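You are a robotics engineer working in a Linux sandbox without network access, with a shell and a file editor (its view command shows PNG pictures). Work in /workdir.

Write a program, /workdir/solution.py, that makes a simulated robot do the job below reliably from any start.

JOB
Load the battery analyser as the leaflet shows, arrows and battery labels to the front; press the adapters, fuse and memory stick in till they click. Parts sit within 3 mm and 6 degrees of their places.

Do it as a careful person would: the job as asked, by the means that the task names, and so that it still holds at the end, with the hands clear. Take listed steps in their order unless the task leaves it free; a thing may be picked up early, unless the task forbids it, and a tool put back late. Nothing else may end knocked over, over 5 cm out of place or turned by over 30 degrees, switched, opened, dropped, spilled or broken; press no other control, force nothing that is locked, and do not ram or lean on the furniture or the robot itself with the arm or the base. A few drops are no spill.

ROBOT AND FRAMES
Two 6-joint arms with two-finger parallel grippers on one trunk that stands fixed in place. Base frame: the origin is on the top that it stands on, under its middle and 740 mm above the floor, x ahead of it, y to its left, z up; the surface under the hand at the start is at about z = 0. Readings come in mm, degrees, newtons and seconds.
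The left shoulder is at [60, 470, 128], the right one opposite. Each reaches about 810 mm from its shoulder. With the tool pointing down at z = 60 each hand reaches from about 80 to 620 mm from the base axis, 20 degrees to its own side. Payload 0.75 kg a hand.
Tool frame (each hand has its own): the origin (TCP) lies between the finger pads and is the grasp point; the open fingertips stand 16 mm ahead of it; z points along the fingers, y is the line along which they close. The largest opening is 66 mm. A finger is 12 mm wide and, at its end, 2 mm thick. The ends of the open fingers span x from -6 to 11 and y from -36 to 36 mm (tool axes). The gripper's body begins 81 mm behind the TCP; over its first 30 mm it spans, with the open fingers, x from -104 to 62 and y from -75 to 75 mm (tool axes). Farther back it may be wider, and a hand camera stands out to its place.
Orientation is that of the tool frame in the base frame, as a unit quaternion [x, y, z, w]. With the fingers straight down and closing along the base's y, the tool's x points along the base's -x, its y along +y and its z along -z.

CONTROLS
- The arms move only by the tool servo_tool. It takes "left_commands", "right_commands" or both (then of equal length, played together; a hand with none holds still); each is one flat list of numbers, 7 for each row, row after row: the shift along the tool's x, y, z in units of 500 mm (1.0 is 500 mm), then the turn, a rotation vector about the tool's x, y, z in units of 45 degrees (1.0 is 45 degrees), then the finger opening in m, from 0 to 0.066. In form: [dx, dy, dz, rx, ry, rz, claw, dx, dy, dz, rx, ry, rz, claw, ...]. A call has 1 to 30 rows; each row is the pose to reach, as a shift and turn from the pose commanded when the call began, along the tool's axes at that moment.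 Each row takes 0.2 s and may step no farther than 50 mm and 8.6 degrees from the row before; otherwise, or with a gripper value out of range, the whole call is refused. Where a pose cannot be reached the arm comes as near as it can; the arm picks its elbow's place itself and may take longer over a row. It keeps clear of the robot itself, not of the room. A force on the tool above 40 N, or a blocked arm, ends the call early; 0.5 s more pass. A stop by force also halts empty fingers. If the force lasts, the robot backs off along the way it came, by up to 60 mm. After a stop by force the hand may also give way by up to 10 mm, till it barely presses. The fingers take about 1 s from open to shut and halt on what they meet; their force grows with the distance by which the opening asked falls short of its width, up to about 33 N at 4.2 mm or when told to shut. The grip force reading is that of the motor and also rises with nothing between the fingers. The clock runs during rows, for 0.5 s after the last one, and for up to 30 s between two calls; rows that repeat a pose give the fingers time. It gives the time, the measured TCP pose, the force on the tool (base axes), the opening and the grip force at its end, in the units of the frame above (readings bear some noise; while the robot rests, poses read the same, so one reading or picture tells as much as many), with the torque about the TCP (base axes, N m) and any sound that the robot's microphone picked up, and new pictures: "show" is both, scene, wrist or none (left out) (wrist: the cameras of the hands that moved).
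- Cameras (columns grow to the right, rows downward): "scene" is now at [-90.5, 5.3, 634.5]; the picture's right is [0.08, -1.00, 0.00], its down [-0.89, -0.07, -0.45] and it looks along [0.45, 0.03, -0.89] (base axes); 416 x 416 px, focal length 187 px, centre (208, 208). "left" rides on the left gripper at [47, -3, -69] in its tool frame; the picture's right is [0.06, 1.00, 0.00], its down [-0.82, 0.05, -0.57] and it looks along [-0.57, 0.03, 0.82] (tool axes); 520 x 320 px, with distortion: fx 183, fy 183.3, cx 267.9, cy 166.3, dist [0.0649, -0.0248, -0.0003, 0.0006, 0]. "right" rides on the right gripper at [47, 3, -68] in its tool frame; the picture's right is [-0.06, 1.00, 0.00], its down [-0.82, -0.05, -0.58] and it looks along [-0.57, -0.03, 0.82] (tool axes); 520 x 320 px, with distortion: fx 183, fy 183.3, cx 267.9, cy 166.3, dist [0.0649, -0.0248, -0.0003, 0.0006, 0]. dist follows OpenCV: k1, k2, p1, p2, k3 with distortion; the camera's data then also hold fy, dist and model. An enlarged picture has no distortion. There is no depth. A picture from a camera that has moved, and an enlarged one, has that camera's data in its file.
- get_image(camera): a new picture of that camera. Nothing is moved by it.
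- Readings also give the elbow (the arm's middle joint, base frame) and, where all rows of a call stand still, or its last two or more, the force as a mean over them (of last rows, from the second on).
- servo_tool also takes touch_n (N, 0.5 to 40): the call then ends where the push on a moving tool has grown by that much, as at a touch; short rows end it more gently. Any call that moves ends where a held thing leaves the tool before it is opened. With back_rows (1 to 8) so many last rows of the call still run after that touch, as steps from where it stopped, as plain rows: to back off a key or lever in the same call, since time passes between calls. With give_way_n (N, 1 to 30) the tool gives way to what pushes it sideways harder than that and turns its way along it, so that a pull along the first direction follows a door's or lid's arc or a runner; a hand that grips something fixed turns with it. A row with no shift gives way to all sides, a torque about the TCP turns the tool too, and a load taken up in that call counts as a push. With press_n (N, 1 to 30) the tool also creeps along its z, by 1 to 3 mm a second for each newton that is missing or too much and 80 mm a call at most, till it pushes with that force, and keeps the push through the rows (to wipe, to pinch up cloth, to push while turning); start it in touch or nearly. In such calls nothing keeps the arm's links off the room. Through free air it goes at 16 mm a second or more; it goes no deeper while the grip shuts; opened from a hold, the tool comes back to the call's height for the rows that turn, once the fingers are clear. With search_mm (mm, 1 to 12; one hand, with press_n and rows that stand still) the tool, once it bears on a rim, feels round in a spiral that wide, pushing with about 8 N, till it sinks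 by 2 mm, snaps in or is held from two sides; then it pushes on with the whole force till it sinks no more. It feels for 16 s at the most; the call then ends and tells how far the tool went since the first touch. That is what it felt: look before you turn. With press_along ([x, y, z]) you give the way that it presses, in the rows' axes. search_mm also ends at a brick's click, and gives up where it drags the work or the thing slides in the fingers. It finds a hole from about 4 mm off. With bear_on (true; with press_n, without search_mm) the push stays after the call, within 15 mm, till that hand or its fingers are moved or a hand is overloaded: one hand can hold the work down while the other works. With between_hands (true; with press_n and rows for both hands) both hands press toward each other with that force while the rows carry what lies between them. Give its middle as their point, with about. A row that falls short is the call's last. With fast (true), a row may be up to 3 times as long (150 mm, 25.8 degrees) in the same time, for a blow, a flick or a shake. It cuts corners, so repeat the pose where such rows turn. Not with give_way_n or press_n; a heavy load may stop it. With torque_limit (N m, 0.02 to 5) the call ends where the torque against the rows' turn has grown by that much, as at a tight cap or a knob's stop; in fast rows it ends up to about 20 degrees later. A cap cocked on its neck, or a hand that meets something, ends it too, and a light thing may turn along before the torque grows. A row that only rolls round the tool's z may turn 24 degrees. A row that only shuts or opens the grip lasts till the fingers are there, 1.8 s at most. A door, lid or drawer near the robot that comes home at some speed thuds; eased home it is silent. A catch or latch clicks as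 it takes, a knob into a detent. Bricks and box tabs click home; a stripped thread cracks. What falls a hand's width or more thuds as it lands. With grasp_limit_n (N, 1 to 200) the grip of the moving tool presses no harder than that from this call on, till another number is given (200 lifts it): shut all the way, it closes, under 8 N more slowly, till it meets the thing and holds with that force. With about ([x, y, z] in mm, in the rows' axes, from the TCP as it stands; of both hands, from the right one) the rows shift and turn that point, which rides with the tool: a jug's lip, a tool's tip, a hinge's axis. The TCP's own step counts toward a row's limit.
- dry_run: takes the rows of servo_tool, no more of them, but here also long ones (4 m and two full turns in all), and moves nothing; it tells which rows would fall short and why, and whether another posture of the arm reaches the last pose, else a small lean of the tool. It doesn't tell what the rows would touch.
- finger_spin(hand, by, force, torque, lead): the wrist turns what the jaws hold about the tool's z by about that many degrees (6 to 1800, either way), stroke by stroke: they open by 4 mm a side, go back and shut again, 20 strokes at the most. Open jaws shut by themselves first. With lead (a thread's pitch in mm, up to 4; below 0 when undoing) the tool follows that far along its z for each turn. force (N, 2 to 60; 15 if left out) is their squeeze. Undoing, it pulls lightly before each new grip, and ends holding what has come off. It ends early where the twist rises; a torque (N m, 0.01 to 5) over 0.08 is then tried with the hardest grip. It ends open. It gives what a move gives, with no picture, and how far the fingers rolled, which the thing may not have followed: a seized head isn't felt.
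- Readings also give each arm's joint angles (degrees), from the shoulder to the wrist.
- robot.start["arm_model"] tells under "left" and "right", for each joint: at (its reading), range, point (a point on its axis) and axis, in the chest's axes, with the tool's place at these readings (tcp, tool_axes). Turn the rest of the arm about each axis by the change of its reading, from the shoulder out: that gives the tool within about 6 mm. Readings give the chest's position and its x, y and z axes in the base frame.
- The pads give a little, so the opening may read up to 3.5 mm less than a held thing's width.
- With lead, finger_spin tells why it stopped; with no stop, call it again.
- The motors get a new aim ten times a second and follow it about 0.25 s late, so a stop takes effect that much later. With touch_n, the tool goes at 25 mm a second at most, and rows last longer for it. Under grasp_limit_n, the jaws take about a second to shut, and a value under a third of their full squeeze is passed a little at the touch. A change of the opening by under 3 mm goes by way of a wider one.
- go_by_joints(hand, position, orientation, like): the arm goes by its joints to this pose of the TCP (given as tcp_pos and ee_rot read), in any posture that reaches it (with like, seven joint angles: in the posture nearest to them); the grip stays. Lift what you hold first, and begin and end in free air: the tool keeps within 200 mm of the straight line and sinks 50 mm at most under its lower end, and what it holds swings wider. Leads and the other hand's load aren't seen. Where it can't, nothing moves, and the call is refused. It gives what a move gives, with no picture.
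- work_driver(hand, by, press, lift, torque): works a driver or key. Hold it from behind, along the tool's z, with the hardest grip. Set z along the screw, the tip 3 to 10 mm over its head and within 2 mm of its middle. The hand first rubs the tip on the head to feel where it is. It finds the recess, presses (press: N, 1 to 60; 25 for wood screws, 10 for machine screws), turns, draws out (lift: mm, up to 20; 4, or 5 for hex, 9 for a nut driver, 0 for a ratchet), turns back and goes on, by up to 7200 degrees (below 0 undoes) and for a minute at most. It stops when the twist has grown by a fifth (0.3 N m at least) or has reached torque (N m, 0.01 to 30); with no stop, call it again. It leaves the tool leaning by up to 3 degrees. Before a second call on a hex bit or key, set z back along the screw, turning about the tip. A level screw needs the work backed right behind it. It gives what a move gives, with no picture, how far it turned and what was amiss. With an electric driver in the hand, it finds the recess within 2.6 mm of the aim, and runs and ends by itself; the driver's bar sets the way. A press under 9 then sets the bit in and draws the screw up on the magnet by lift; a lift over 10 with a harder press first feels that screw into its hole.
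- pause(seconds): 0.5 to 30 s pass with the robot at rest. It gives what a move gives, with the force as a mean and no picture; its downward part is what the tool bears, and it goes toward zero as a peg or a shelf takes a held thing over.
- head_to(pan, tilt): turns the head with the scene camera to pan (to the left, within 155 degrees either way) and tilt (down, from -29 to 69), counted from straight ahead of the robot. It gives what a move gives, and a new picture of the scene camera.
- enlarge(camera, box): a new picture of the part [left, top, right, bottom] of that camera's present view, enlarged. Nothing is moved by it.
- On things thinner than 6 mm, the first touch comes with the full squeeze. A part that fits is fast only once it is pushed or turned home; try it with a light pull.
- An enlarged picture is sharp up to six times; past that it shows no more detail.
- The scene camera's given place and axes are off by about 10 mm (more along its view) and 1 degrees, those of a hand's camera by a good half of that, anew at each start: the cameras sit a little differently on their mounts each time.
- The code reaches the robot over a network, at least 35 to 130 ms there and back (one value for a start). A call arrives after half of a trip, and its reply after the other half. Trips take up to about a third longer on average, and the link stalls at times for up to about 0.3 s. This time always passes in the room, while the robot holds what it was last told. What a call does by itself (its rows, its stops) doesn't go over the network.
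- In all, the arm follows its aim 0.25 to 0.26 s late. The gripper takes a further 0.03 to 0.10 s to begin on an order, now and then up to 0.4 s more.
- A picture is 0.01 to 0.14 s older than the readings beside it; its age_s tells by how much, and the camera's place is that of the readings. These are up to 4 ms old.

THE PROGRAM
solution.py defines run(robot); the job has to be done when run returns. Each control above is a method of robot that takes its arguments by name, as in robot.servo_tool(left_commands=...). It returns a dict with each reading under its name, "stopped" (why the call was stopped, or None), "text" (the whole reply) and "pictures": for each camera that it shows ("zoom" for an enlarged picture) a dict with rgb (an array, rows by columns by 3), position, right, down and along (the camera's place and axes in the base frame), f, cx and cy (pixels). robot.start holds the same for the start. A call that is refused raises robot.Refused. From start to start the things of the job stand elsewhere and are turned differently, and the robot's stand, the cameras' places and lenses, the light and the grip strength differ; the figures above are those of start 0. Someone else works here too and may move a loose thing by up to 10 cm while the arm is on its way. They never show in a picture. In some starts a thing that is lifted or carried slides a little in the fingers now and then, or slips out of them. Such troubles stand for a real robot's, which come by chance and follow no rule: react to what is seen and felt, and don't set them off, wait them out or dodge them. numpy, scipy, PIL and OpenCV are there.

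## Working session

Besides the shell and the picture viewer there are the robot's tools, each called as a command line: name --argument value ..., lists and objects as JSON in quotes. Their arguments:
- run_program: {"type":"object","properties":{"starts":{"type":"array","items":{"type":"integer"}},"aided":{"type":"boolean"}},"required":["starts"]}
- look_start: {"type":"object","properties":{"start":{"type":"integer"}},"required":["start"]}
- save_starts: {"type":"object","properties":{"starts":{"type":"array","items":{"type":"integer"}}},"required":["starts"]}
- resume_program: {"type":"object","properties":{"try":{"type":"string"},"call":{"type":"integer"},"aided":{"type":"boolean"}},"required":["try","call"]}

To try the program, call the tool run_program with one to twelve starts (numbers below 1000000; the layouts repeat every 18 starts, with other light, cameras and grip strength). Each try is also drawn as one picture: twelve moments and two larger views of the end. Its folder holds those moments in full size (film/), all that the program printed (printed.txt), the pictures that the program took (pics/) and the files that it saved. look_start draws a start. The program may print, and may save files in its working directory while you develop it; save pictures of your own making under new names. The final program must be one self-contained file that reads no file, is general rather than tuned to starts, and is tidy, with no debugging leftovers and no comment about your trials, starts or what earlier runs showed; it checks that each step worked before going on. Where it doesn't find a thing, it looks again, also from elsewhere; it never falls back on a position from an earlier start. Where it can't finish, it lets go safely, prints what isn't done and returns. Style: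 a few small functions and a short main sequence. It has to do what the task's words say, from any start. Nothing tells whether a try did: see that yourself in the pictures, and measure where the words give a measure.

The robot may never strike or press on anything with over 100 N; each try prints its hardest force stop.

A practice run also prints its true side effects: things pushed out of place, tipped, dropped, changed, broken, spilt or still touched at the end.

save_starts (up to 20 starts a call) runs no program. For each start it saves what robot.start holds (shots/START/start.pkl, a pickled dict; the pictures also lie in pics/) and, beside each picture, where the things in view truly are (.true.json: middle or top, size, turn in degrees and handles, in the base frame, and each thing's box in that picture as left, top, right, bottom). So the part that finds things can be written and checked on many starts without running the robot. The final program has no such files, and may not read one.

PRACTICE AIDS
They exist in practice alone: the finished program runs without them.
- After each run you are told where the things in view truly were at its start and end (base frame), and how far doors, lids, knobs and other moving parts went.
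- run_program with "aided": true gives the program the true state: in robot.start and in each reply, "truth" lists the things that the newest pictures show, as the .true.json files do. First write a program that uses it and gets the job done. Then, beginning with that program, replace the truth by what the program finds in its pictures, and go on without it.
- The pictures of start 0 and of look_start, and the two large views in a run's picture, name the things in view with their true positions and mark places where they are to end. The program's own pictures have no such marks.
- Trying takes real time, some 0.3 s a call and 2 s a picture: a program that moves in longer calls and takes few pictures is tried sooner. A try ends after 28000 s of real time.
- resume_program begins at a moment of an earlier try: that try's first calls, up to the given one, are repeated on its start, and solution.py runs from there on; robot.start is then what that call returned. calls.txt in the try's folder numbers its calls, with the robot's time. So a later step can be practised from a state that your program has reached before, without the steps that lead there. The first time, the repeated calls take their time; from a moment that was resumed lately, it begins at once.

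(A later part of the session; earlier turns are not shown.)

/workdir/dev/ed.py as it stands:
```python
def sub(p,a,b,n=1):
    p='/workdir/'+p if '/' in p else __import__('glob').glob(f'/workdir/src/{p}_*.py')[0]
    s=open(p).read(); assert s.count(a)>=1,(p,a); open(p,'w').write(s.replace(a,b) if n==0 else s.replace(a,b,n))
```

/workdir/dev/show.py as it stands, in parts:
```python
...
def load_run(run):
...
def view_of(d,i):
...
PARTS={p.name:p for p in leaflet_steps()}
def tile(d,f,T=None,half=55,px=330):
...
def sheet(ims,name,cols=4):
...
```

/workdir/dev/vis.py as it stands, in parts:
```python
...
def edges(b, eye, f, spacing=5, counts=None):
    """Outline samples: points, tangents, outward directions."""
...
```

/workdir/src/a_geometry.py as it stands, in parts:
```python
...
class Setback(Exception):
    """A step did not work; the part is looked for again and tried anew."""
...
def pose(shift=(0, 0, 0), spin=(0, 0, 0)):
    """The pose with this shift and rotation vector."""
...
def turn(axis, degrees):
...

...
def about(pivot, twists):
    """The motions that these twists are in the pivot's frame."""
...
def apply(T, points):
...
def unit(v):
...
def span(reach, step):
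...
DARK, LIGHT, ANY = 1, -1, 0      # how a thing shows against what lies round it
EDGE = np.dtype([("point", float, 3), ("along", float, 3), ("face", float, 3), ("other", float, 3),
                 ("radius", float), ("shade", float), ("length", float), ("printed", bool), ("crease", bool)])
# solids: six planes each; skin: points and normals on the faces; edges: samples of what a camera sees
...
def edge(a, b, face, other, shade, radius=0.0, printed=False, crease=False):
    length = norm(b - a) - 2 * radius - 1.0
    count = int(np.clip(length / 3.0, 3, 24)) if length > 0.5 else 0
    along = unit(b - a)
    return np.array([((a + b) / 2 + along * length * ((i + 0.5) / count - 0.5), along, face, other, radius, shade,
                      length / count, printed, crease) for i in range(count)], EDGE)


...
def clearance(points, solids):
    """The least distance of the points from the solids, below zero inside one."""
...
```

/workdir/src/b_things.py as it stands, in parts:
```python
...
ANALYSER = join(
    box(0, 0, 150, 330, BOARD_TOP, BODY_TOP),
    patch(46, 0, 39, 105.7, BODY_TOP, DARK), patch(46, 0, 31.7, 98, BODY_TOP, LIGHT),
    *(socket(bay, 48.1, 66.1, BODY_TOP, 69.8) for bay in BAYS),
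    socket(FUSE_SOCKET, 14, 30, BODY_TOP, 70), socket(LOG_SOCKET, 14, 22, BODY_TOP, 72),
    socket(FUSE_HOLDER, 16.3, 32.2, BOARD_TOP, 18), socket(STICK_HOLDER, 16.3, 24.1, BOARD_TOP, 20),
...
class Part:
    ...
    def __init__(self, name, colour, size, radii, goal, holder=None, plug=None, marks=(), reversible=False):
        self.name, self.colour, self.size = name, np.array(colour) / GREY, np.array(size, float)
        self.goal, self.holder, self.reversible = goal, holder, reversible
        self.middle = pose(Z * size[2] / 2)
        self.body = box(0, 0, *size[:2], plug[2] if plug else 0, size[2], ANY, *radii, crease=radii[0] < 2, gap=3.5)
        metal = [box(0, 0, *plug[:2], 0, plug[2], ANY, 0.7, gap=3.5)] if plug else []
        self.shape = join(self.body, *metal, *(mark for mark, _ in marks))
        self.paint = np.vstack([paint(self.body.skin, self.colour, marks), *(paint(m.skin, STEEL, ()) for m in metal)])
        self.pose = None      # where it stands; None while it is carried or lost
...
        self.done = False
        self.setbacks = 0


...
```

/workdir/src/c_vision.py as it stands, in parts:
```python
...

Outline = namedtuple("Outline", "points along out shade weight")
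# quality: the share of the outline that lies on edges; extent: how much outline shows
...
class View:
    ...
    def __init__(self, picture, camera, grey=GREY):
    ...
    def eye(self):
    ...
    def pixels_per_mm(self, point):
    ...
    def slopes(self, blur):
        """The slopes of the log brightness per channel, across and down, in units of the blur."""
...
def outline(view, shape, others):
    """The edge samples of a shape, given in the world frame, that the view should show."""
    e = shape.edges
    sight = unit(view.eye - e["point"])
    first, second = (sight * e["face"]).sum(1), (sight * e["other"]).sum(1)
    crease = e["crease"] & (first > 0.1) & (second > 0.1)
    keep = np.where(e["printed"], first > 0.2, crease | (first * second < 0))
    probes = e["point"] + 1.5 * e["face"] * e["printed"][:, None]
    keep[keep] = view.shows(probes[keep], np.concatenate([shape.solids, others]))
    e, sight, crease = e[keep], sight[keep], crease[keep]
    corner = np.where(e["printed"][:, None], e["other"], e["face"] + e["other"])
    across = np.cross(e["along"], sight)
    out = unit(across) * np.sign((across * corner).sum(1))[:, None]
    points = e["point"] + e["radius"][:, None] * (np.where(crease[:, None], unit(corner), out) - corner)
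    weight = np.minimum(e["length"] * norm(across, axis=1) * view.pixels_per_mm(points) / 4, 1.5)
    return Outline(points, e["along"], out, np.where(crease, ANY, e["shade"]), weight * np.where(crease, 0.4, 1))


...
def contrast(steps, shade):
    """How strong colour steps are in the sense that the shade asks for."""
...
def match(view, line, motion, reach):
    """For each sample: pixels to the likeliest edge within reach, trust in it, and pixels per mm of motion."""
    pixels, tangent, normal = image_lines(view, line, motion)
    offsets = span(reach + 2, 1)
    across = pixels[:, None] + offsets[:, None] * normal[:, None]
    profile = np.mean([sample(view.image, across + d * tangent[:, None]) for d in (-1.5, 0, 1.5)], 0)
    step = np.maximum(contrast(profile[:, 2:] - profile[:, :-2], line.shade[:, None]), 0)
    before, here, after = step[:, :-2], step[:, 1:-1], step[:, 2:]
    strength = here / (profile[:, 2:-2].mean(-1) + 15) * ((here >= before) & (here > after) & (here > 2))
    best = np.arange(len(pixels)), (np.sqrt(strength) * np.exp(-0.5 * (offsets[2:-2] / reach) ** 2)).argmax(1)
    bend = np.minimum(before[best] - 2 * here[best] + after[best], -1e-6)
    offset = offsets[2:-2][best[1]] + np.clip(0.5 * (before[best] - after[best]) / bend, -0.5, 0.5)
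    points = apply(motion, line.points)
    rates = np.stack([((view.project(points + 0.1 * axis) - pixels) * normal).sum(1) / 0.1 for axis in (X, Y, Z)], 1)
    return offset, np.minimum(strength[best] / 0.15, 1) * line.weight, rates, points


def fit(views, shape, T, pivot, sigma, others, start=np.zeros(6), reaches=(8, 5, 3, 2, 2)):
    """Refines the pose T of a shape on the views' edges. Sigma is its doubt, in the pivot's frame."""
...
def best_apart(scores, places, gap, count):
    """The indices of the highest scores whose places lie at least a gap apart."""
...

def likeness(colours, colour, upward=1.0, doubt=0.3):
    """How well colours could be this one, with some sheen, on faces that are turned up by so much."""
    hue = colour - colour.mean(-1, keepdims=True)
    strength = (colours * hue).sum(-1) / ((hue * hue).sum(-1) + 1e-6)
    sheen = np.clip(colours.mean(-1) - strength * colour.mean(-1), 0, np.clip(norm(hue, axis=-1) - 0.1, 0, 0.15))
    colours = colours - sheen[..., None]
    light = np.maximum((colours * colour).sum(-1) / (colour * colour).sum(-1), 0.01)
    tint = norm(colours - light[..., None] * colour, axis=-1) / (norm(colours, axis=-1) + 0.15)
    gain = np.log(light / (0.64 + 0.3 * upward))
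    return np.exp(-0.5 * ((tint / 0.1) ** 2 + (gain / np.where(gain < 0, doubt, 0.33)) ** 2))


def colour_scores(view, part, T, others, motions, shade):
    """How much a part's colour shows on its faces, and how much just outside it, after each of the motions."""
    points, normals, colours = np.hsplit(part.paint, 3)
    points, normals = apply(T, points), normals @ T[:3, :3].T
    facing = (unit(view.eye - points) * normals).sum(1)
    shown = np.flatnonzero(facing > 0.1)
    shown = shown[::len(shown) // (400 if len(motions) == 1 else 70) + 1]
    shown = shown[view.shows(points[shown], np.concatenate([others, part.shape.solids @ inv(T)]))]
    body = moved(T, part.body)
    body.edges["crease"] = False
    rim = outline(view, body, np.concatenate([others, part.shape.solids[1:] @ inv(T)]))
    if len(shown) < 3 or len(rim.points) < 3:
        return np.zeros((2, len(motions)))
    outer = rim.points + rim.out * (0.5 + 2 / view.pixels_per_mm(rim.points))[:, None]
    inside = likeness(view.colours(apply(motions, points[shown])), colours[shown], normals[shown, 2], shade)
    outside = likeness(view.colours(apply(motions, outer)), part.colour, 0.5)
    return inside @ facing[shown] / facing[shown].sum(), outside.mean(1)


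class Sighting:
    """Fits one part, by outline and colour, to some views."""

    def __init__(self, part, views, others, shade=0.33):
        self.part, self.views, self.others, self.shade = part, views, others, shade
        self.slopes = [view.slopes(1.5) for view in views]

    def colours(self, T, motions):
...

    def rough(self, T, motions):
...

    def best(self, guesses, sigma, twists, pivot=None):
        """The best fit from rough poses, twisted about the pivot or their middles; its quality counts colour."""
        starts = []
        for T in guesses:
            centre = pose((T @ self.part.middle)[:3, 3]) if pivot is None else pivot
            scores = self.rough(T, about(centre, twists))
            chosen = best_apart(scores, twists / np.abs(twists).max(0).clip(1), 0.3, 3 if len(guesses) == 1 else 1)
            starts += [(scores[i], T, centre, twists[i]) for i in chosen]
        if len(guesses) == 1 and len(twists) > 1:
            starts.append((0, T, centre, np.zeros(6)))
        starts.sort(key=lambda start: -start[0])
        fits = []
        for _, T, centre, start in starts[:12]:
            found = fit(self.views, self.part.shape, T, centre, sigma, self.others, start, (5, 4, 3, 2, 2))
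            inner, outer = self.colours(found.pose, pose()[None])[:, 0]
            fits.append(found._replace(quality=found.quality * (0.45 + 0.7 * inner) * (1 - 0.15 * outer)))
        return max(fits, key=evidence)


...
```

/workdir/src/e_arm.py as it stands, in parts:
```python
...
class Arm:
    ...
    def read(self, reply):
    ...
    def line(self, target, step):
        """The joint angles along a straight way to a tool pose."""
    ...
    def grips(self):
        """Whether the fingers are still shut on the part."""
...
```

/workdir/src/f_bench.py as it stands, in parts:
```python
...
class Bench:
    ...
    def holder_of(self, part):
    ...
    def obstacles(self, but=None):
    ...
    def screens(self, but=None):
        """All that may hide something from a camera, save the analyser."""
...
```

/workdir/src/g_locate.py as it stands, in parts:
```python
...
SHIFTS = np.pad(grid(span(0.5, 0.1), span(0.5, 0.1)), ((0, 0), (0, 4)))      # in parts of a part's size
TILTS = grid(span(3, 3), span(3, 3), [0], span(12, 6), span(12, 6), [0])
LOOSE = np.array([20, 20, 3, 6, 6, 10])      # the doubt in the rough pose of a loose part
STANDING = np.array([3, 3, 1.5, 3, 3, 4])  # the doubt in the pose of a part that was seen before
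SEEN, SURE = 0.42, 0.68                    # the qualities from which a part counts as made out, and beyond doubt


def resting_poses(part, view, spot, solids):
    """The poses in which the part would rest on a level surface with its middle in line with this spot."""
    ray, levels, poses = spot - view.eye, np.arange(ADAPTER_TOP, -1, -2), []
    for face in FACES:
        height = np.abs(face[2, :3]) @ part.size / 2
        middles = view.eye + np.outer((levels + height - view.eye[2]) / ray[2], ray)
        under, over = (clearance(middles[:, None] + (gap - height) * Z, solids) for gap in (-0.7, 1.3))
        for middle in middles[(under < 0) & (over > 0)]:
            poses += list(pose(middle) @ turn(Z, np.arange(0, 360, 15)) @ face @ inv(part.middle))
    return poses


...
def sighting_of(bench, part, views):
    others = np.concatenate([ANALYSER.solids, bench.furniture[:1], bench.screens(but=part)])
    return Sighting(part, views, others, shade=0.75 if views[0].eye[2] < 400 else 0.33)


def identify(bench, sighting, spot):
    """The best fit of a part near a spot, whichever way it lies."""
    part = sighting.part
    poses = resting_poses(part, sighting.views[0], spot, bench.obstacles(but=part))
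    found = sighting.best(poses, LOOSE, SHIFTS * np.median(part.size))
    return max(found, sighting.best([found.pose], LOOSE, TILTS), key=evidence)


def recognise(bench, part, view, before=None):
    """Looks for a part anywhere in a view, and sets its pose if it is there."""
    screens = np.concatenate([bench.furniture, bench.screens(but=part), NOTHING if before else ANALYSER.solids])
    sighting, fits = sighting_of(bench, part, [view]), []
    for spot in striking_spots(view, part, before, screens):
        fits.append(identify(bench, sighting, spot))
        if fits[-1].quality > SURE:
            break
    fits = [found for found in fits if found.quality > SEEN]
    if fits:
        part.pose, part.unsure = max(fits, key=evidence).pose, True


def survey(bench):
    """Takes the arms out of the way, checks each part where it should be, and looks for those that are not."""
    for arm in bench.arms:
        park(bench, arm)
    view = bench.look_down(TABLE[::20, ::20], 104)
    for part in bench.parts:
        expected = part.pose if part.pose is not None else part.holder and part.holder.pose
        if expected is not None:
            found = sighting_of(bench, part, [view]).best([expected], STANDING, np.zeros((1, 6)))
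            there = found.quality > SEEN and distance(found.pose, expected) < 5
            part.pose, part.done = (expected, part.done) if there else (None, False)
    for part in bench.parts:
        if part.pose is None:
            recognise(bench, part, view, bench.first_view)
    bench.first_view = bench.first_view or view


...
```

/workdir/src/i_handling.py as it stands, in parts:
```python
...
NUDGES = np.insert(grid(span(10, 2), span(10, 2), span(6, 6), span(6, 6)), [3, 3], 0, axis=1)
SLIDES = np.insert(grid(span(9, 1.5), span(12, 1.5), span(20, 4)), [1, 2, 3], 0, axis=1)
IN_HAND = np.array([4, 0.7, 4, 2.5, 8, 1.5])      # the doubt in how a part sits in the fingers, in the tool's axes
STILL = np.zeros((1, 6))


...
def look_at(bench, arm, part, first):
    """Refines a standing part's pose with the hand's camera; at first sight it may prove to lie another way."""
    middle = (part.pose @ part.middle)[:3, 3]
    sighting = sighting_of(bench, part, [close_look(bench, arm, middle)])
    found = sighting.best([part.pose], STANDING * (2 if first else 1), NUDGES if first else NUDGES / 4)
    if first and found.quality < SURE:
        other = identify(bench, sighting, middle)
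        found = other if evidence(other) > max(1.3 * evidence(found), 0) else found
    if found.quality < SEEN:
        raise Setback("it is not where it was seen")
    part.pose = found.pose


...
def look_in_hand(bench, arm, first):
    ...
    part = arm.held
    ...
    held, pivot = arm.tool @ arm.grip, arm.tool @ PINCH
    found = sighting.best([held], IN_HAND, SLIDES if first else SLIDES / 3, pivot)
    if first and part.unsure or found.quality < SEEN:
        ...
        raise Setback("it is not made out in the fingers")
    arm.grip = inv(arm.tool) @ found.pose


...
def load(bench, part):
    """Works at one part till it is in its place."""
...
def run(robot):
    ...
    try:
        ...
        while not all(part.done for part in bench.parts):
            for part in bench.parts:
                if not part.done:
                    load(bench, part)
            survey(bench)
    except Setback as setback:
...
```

View /workdir/view/a.png

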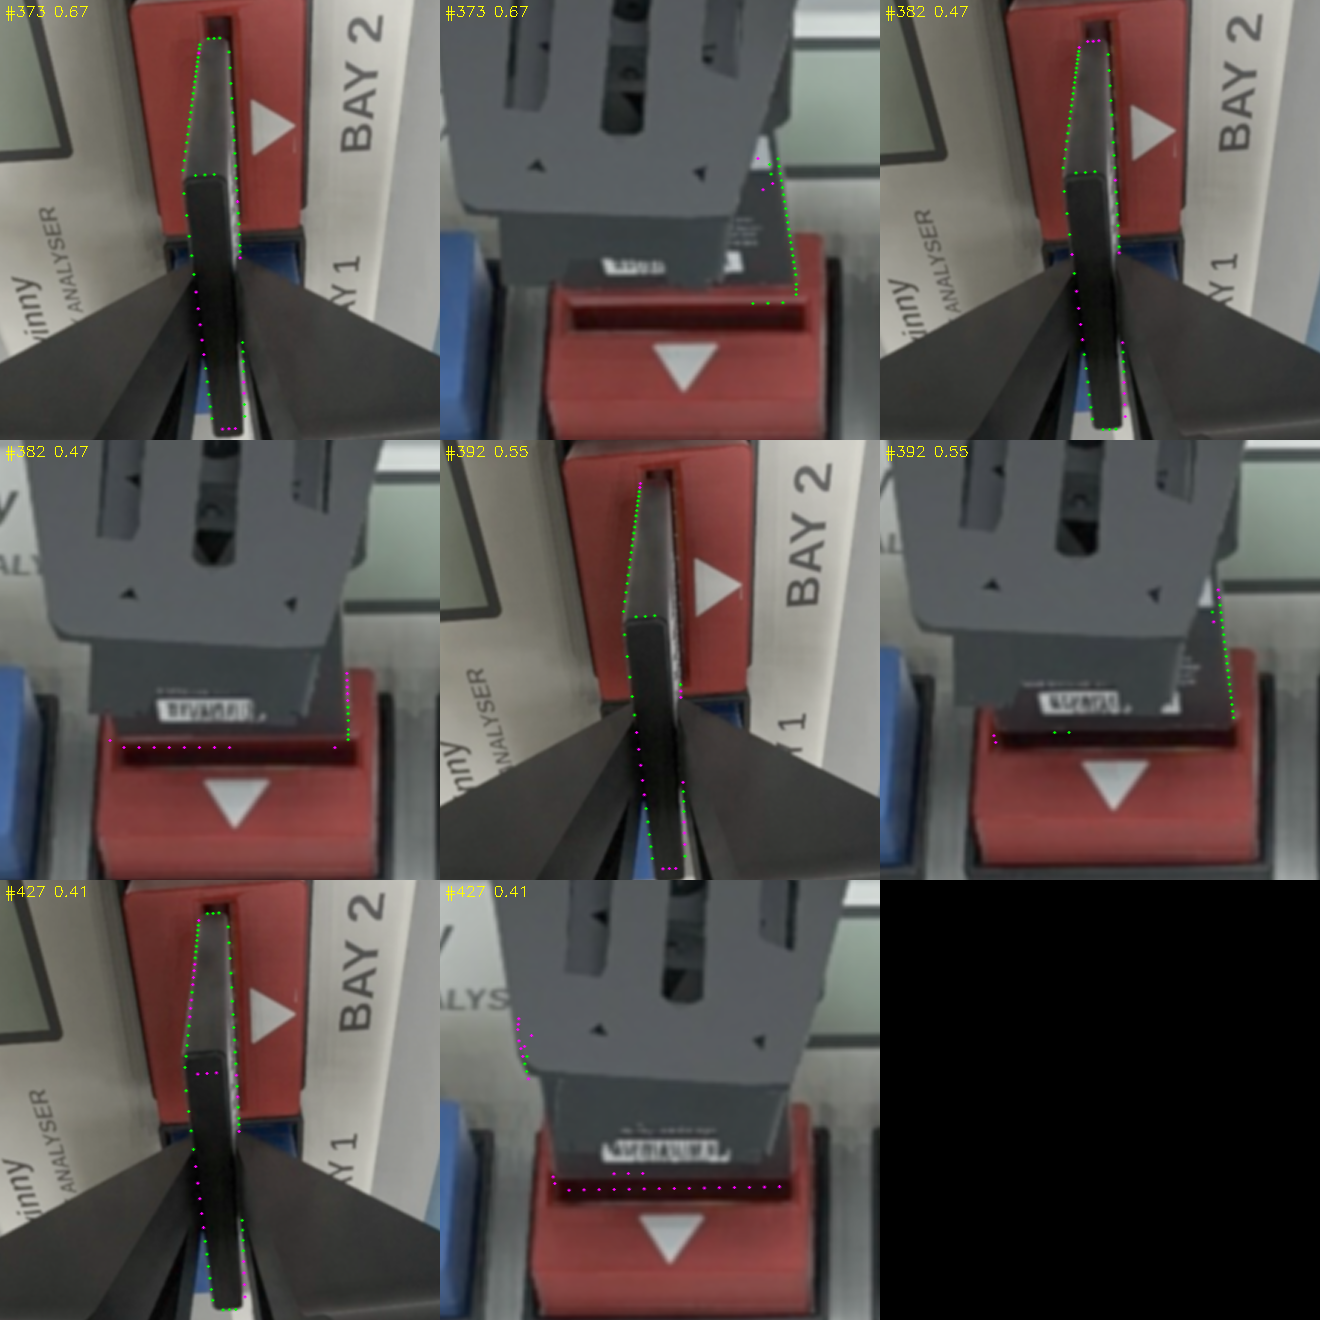

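```bash
cd /workdir && python3 - <<'EOF'
exec(open('dev/ed.py').read())
# colour gate on edges
sub('a','''("radius", float), ("shade", float), ("length", float), ("printed", bool), ("crease", bool)])''',
'''("radius", float), ("shade", float), ("length", float), ("printed", bool), ("crease", bool),
                 ("colour", float, 3)])''')
sub('a','length / count, printed, crease) for i','length / count, printed, crease, 0) for i')
sub('b','''        metal = [box''','''        self.body.edges["colour"] = self.colour
        metal = [box''')
sub('c','"points along out shade weight")','"points along out shade weight colour")')
sub('c','''    return Outline(points, e["along"], out, np.where(crease, ANY, e["shade"]), weight * np.where(crease, 0.4, 1))''',
'''    shade, weight = np.where(crease, ANY, e["shade"]), weight * np.where(crease, 0.4, 1)
    return Outline(points, e["along"], out, shade, weight, e["colour"])''')
sub('c','''    offsets = span(reach + 2, 1)
''','''    offsets = np.arange(-reach - 3, reach + 3.0)
''')
sub('c','''    step = np.maximum(contrast(profile[:, 2:] - profile[:, :-2], line.shade[:, None]), 0)
    before, here, after = step[:, :-2], step[:, 1:-1], step[:, 2:]
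    strength = here / (profile[:, 2:-2].mean(-1) + 15) * ((here >= before) & (here > after) & (here > 2))
    best = np.arange(len(pixels)), (np.sqrt(strength) * np.exp(-0.5 * (offsets[2:-2] / reach) ** 2)).argmax(1)
''','''    step = np.maximum(contrast(profile[:, 3:] - profile[:, 1:-2], line.shade[:, None]), 0)
    before, here, after, offsets = step[:, :-2], step[:, 1:-1], step[:, 2:], offsets[3:-2]
    strength = here / (profile[:, 3:-2].mean(-1) + 15) * ((here >= before) & (here > after) & (here > 2))
    fitting, painted = np.ones_like(strength), line.colour.any(1)
    inside = likeness(profile[painted, :-5] / view.grey, line.colour[painted, None], 1.0, 1.5, 0.3)
    fitting[painted] = np.clip(1.5 * inside, 0.1, 1)
    best = np.arange(len(pixels)), (np.sqrt(strength) * fitting * np.exp(-0.5 * (offsets / reach) ** 2)).argmax(1)
''')
sub('c','offset = offsets[2:-2][best[1]] +','offset = offsets[best[1]] +')
sub('c','np.minimum(strength[best] / 0.15, 1) * line.weight, rates','np.minimum(strength[best] / 0.15, 1) * fitting[best] * line.weight, rates')
s=open('src/c_vision.py').read()
a=s.index('def likeness'); b=s.index('def colour_scores')
s=s[:a]+'''def likeness(colours, colour, upward, shadow=0.33, sheen=None):
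    """How well colours could be this one, on faces that are turned up by so much, in some shadow and sheen."""
    hue, usual = colour - colour.mean(-1, keepdims=True), 0.64 + 0.3 * upward
    strength = ((colours * hue).sum(-1) + 0.02 * usual) / ((hue * hue).sum(-1) + 0.02)
    sheen = sheen or np.clip(norm(hue, axis=-1) - 0.1, 0, 0.15)
    colours = colours - np.clip(colours.mean(-1) - strength * colour.mean(-1), 0, sheen)[..., None]
    light = np.maximum((colours * colour).sum(-1) / (colour * colour).sum(-1), 0.01)
    tint = norm(colours - light[..., None] * colour, axis=-1) / (norm(colours, axis=-1) + 0.15)
    gain = np.log(light / usual)
    return np.exp(-0.5 * ((tint / 0.1) ** 2 + (gain / np.where(gain < 0, shadow, 0.33)) ** 2))


'''+s[b:]
open('src/c_vision.py','w').write(s)
sub('c','others, motions, shade):','others, motions, lighting):')
sub('c','normals[shown, 2], shade)','normals[shown, 2], *lighting)')
sub('c','''    def __init__(self, part, views, others, shade=0.33):
        self.part, self.views, self.others, self.shade = part, views, others, shade
        self.slopes = [view.slopes(1.5) for view in views]
''','''    def __init__(self, part, views, others):
        self.part, self.views, self.others = part, views, others
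        self.close = views[0].eye[2] < 400      # a hand is near: its shadow and the part's sheen count
        self.slopes = [view.slopes(2.5 if self.close else 1.5) for view in views]
''')
sub('c','''        return np.mean([colour_scores(view, self.part, T, self.others, motions, self.shade) for view in self.views], 0)
''','''        lighting = (0.85, 0.3) if self.close else ()
        return np.mean([colour_scores(view, self.part, T, self.others, motions, lighting) for view in self.views], 0)
''')
s=open('src/c_vision.py').read()
a=s.index('    def best(self')
s=s[:a]+'''    def refine(self, T, sigma, pivot=None, start=np.zeros(6)):
        """The fit from one rough pose; its quality counts colour too."""
        pivot = pose((T @ self.part.middle)[:3, 3]) if pivot is None else pivot
        found = fit(self.views, self.part.shape, T, pivot, sigma, self.others, start, (5 + 2 * self.close, 4, 3, 2, 2))
        inner, outer = self.colours(found.pose, pose()[None])[:, 0]
        return found._replace(quality=found.quality * (0.45 + 0.7 * inner) * (1 - 0.15 * outer))

    def best(self, guesses, sigma, twists, pivot=None):
        """The best fit from rough poses, twisted about the pivot or their middles."""
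        starts = []
        for T in guesses:
            scores = self.rough(T, about(pose((T @ self.part.middle)[:3, 3]) if pivot is None else pivot, twists))
            chosen = best_apart(scores, twists / np.abs(twists).max(0).clip(1), 0.3, 3 if len(guesses) < 5 else 1)
            starts += [(scores[i], T, twists[i]) for i in chosen]
        starts.sort(key=lambda start: -start[0])
        return max((self.refine(T, sigma, pivot, start) for _, T, start in starts[:12]), key=evidence)


def evidence(found):
    return (found.quality - 0.3) * found.extent


def unless(likely, other, factor):
    """The likely fit, unless the other one is better by that factor."""
    return other if evidence(other) > factor * max(evidence(likely), 0) else likely
'''
open('src/c_vision.py','w').write(s)

sub('g','''    others = np.concatenate([ANALYSER.solids, bench.furniture[:1], bench.screens(but=part)])
    return Sighting(part, views, others, shade=0.75 if views[0].eye[2] < 400 else 0.33)
''','''    return Sighting(part, views, np.concatenate([ANALYSER.solids, bench.furniture[:1], bench.screens(but=part)]))
''')
sub('g','''    part = sighting.part
    poses = resting_poses(part, sighting.views[0], spot, bench.obstacles(but=part))
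    found = sighting.best(poses, LOOSE, SHIFTS * np.median(part.size))
    return max(found, sighting.best([found.pose], LOOSE, TILTS), key=evidence)
''','''    part, view, solids = sighting.part, sighting.views[0], bench.obstacles(but=sighting.part)
    found = sighting.best(resting_poses(part, view, spot, solids), LOOSE, SHIFTS * np.median(part.size))
    found = max(found, sighting.best([found.pose], LOOSE, TILTS), key=evidence)
    found = max(found, *(sighting.refine(T, LOOSE) for T in turned_over(part, found.pose)), key=evidence)
    slides = np.outer(span(15, 0.5), unit((found.pose @ part.middle)[:3, 3] - view.eye))
    gaps = clearance(apply(found.pose, part.shape.skin[::3, :3]) + slides[:, None], solids)
    return sighting.refine(pose(slides[(np.abs(gaps) + 0.1 * norm(slides, axis=1)).argmin()]) @ found.pose, STANDING)
''')
sub('g','''def identify(''','''def turned_over(part, T):
    return T @ part.middle @ turn(np.eye(3), 180) @ inv(part.middle)


def identify(''')
sub('g','''        for middle in middles[(under < 0) & (over > 0)]:''','''        for middle in middles[(under < 0) & (over > 0) | (levels == 0) & ~((under < 0) & (over > 0)).any()]:''')
sub('g','part.pose, part.unsure = max','part.pose, part.loose = max')
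sub('b','self.unsure = False   # whether it may be turned over, having lain loose','self.loose = False    # whether it last lay about, in no socket')
sub('g','''            found = sighting_of(bench, part, [view]).best([expected], STANDING, np.zeros((1, 6)))
''','''            found = sighting_of(bench, part, [view]).refine(expected, STANDING)
''')
sub('g','''    for part in bench.parts:
        if part.pose is None:
            recognise(bench, part, view, bench.first_view)
''','''    for before, part in itertools.product({bench.first_view: 0, None: 0}, bench.parts):
        if part.pose is None and not bench.holder_of(part):
            recognise(bench, part, view, before)
''')
sub('g','''STANDING = np.array([3, 3, 1.5, 3, 3, 4])  # the doubt in the pose of a part that was seen before
''','''STANDING = np.array([3, 3, 1.5, 3, 3, 4])    # the doubt in the pose of a part that was seen before
SEATED = np.array([1.2, 1.2, 1, 1.5, 1.5, 1.5])
''')
s=open('src/i_handling.py').read()
a=s.index('    found = sighting.best([part.pose], STANDING'); b=s.index('    if found.quality < SEEN:\n        raise Setback("it is not where')
s=s[:a]+'''    found = sighting.refine(part.pose, STANDING if part.loose else SEATED)
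    if part.loose and first:
        found = unless(found, sighting.best([part.pose], STANDING * 2, NUDGES), 1.0)
        found = unless(found, max((sighting.refine(T, STANDING) for T in turned_over(part, found.pose)), key=evidence), 1.2)
        if found.quality < SURE:
            found = unless(found, identify(bench, sighting, middle), 1.3)
    elif found.quality < SURE:
        found = unless(found, sighting.best([part.pose], STANDING, NUDGES / 3), 1.4)
'''+s[b:]
a=s.index('    found = sighting.best([held], IN_HAND'); b=s.index('    arm.grip = inv(arm.tool) @ found.pose')
s=s[:a]+'''    found = unless(sighting.refine(held, IN_HAND, pivot), sighting.best([held], IN_HAND * 2, SLIDES, pivot), 1.2)
    if found.quality < SEEN:
        found = unless(found, sighting.best([held], IN_HAND * 4, SLIDES * 2, pivot), 1.3)
    if first and part.loose:
        turned = (sighting.refine(T, IN_HAND, pivot) for T in turned_over(part, found.pose))
        found = unless(found, max(turned, key=evidence), 1.3)
    if not arm.grips():
        raise Setback("it has slipped out")
    if found.quality > SEEN:
    '''+s[b:]
open('src/i_handling.py','w').write(s)
sub('i','IN_HAND = np.array([4, 0.7, 4, 2.5, 8, 1.5]) ','IN_HAND = np.array([2, 0.7, 2, 2, 4, 1.5]) ')
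sub('i','STILL = np.zeros((1, 6))\n','')
EOF
cat > dev/t17.py <<'EOF'
exec(open('/workdir/dev/show.py').read().split("if __name__")[0])
# replays the first in-hand fit of each look
rows=[]
for run in sys.argv[1:]:
  for path in sorted(glob.glob(f'/workdir/runs/{run}*/data.pkl')):
    d=pickle.load(open(path,'rb')); seen=set()
    for f in d['fits']:
        p=PARTS[f['part']]
        if len(f['views'])<2 or f['n'] in seen or 'adapter' in p.name: continue
        seen.add(f['n']); tr=f['truth'][0][:3,3]; held=f['guesses'][0]
        s=Sighting(p,[view_of(d,i) for i in f['views']],f['others'])
        a=s.refine(held,IN_HAND,f['pivot']); b=s.best([held],IN_HAND*2,SLIDES,f['pivot']); c=unless(a,b,1.2)
        e=lambda T:(T@p.middle)[:3,3]-tr
        rows.append((p.name,*e(held),*e(f['pose']),*e(c.pose),c.quality))
        if norm(e(c.pose))>3.2 or c.quality<.5: print(path[14:-9],f['n'],p.name,'guess',e(held).round(1),'near',e(a.pose).round(1),'%.2f/%d'%(a.quality,a.extent),'far',e(b.pose).round(1),'%.2f/%d'%(b.quality,b.extent))
for name in PARTS:
    r=np.array([x[1:] for x in rows if x[0]==name])
    if len(r): print(name,len(r),'old sd',r[:,3:6].std(0),'new mean',r[:,6:9].mean(0),'sd',r[:,6:9].std(0),'q',np.percentile(r[:,9],[0,50]))
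EOF
time python3 dev/t17.py 013 014 015
```

```text
014_start10 277 green battery guess [-1.4 -1.2  0.8] near [-1.4 -1.4  1.1] 0.47/113 far [-1.4 -1.4  1.1] 0.47/113
014_start10 338 blade fuse guess [-0.7 -1.7 -0.1] near [-1.  -1.4 -0.1] 0.45/65 far [-0.8 -0.7 -0.7] 0.48/67
014_start10 372 memory stick guess [-0.2  0.1 -2.1] near [-0.5  0.  -1.6] 0.42/65 far [-0.5 -0.  -1.5] 0.43/65
014_start10 378 memory stick guess [-1.  -0.2 -0.9] near [-1.   0.  -1.5] 0.45/64 far [-1.   0.  -1.5] 0.45/64
014_start10 383 memory stick guess [-1.1  0.4 -1.5] near [-1.2  0.4 -1.5] 0.43/64 far [-1.2  0.3 -1.4] 0.44/64
015_start13 302 green battery guess [-1.5  1.3 -2.9] near [-1.   0.7 -0.4] 0.49/103 far [-0.9  0.4 -0.3] 0.52/99
015_start13 437 memory stick guess [ 1.7  0.8 -1. ] near [ 1.9 -0.  -2.3] 0.47/60 far [ 1.9 -0.1 -2.6] 0.47/60
015_start13 443 memory stick guess [ 2.2 -0.4 -2.1] near [ 2.2  0.1 -2.1] 0.44/60 far [ 2.2  0.3 -1.6] 0.45/60
015_start13 449 memory stick guess [ 2.   0.5 -2. ] near [ 2.   0.5 -2. ] 0.44/60 far [ 2.1  0.6 -1.6] 0.45/59
015_start17 209 white battery guess [-0.1  0.  -3.4] near [-0.2 -1.6 -3. ] 0.50/84 far [-0.2 -1.7 -3. ] 0.50/84
015_start17 217 white battery guess [-0.2 -3.7 -2.2] near [-0.2 -3.8 -2.2] 0.51/86 far [-0.2 -4.2 -2. ] 0.51/85
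015_start17 223 white battery guess [-0.2 -4.8 -2.2] near [-0.2 -4.8 -2.2] 0.51/85 far [-0.2 -4.8 -2.2] 0.51/85
015_start17 233 white battery guess [-0.3 -6.4 -4.3] near [-0.5 -5.9 -4.5] 0.30/84 far [-0.2 -2.6 -4.5] 0.41/81
015_start17 240 white battery guess [-0.2 -2.6 -4.5] near [-0.1 -0.3 -4.7] 0.40/84 far [ 0.   0.2 -4.1] 0.41/87
015_start17 284 white battery guess [-0.1 -1.  -2.1] near [-0.1 -2.7 -2.3] 0.47/84 far [-0.2 -3.4 -1.9] 0.48/84
015_start17 292 white battery guess [-0.7 -3.7 -2.4] near [-0.7 -3.6 -2.4] 0.51/82 far [-0.7 -3.6 -2.4] 0.51/84
015_start17 302 white battery guess [-0.2 -5.9 -4.5] near [-0.4 -4.7 -4. ] 0.31/82 far [ 0.  -0.8 -6.1] 0.39/81
015_start17 347 white battery guess [-0.4 -1.5 -4. ] near [-0.4 -1.2 -4.3] 0.66/114 far [-0.4 -0.8 -5.3] 0.67/114
015_start17 373 black battery guess [-2.2  0.5 -0.6] near [-2.3  0.3 -2.5] 0.59/106 far [-2.3  0.2 -2.5] 0.61/106
015_start17 382 black battery guess [-1.9  0.4 -5.4] near [-1.8  0.4 -5.5] 0.35/110 far [-1.8  0.7 -6.4] 0.35/110
015_start17 387 black battery guess [-1.8 -0.9 -2.2] near [-1.8 -1.  -2.1] 0.46/115 far [-1.8 -0.2 -2.7] 0.47/115
015_start17 392 black battery guess [-1.8 -0.5 -2. ] near [-1.7  0.4 -2.7] 0.48/110 far [-1.7  0.5 -2.8] 0.48/110
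015_start17 401 black battery guess [-2.9  0.3 -7.1] near [-3.   0.6 -7.3] 0.31/120 far [-3.   2.4 -7.4] 0.31/118
015_start17 411 black battery guess [-2.1  1.5 -7.3] near [-2.   1.5 -7.2] 0.41/105 far [-2.   2.3 -8.1] 0.42/112
015_start17 421 black battery guess [-1.9  0.3 -2.7] near [-1.9  0.5 -2.8] 0.42/115 far [-1.7  0.6 -5.2] 0.40/122
015_start17 427 black battery guess [-2.   0.9 -2.7] near [-2.   0.2 -2.2] 0.34/109 far [-2.   1.3 -3.1] 0.38/121
015_start5 394 green battery guess [-1.6 -0.2  0. ] near [-1.2  0.   1.6] 0.41/123 far [-1.2 -0.8  1.8] 0.41/128
015_start5 402 green battery guess [-0.7  0.1  4.3] near [-0.8 -0.3  2.5] 0.43/123 far [-0.9 -0.3  2.8] 0.42/119
015_start5 412 green battery guess [-0.6 -0.6  2.7] near [-0.6 -0.5  2.5] 0.42/113 far [-0.7 -0.4  2.2] 0.44/112
015_start5 443 orange battery guess [-2.1 -0.1  0.9] near [-2.  -0.3  2.6] 0.59/160 far [-1.9 -0.3  2.9] 0.60/160
015_start5 470 blade fuse guess [ 0.5 -2.3  5.3] near [ 0.3 -2.8  2.9] 0.31/80 far [ 0.2 -1.8  0.4] 0.48/83
015_start5 487 blade fuse guess [-0.2 -1.7  0.4] near [-0.3 -1.7  0.6] 0.49/83 far [-0.2 -1.4  0.3] 0.52/82
015_start5 521 memory stick guess [ 0.1 -1.  -0.8] near [-0.  -0.5 -0.8] 0.46/75 far [ 0.   0.5 -0.9] 0.49/74
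015_start5 529 memory stick guess [-0.   0.3 -0.2] near [-0.   0.3 -0.1] 0.49/71 far [-0.   0.3 -0.2] 0.50/71
015_start8 324 white battery guess [-1.3 -3.7 -1. ] near [-1.2 -3.1  0.3] 0.58/130 far [-1.2 -3.1  0.4] 0.58/130
015_start8 332 white battery guess [-0.3 -2.7  3.3] near [-0.5 -3.1  0.7] 0.61/129 far [-0.  -3.1 -0.2] 0.65/127
015_start8 428 green battery guess [-2.3  0.8  1.6] near [-2.4  0.5  2.2] 0.52/124 far [-2.5  0.4  2.3] 0.55/121
015_start8 439 green battery guess [-2.   1.4  2.3] near [-1.9  0.9  2.1] 0.46/120 far [-1.9  1.   1.6] 0.50/122
white battery 39 old sd [0.38 1.2  1.74] new mean [-0.12 -1.59 -1.26] sd [0.38 1.08 1.46] q [0.39 0.66]
black battery 18 old sd [0.43 0.78 3.02] new mean [-1.84 -0.03 -1.2 ] sd [0.42 0.99 3.14] q [0.31 0.61]
green battery 11 old sd [0.59 0.85 0.82] new mean [-1.25 -0.01  1.31] sd [0.65 0.71 1.  ] q [0.41 0.5 ]
orange battery 9 old sd [0.66 0.64 0.85] new mean [-1.26 -0.16  1.16] sd [0.58 0.64 0.96] q [0.59 0.66]
blade fuse 10 old sd [0.66 0.69 0.39] new mean [-0.58 -0.83  0.27] sd [0.66 0.77 0.5 ] q [0.48 0.52]
memory stick 10 old sd [1.17 0.22 0.57] new mean [ 0.4   0.14 -1.38] sd [1.17 0.27 0.63] q [0.42 0.45]
real	0m55.413s
user	0m55.464s
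sys	0m0.857s
```

```bash
cd /workdir && cat > dev/v.py <<'EOF'
exec(open('/workdir/dev/show.py').read().split("if __name__")[0])
# v.py run:n[:k] ... ; draws the fit, refined by the present code
ims=[]; cache={}
for a in sys.argv[1:]:
    run,n,*k=a.split(':'); d=cache.setdefault(run,None) or cache.update({run:load_run(run)}) or cache[run]
    f=[f for f in d['fits'] if f['n']==int(n)][int(k[0]) if k else 0]; p=PARTS[f['part']]
    for i in f['views']:
        v=view_of(d,i); s=Sighting(p,[v],f['others']); s.close=view_of(d,f['views'][0]).eye[2]<400
        e=fit([v],p.shape,f['pose'],f['pose'],np.full(6,.01),f['others'],reaches=(2,))
        print(a,p.name,'px/mm %.1f'%v.pixels_per_mm(f['pose'][:3,3]),'edge %.2f ext %.0f'%(e.quality,e.extent),'col',s.colours(f['pose'],pose()[None])[:,0])
    ims+=tile(d,f,half=max(p.size)*.75,px=350)
sheet(ims,'/workdir/view/a.png',4)
EOF
python3 dev/v.py 014:378 014:338 014:277 015_start17:223 015_start8:324 015_start5:529
```

```text
014:378 memory stick px/mm 2.8 edge 0.50 ext 36 col [0.33 0.  ]
014:378 memory stick px/mm 1.5 edge 0.58 ext 28 col [0.71 0.04]
014:338 blade fuse px/mm 3.3 edge 0.56 ext 40 col [0.24 0.  ]
014:338 blade fuse px/mm 1.6 edge 0.65 ext 28 col [0.67 0.01]
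014:277 green battery px/mm 2.9 edge 0.37 ext 61 col [0.24 0.  ]
014:277 green battery px/mm 1.7 edge 0.82 ext 52 col [0.77 0.01]
015_start17:223 white battery px/mm 3.0 edge 0.77 ext 86 col [0.63 0.13]
015_start17:223 white battery px/mm 1.6 edge 0.00 ext 0 col [0. 0.]
015_start8:324 white battery px/mm 2.7 edge 0.54 ext 44 col [0.95 0.27]
015_start8:324 white battery px/mm 1.9 edge 0.59 ext 86 col [0.82 0.55]
015_start5:529 memory stick px/mm 2.7 edge 0.60 ext 42 col [0.37 0.  ]
015_start5:529 memory stick px/mm 1.7 edge 0.54 ext 30 col [0.74 0.03]
```

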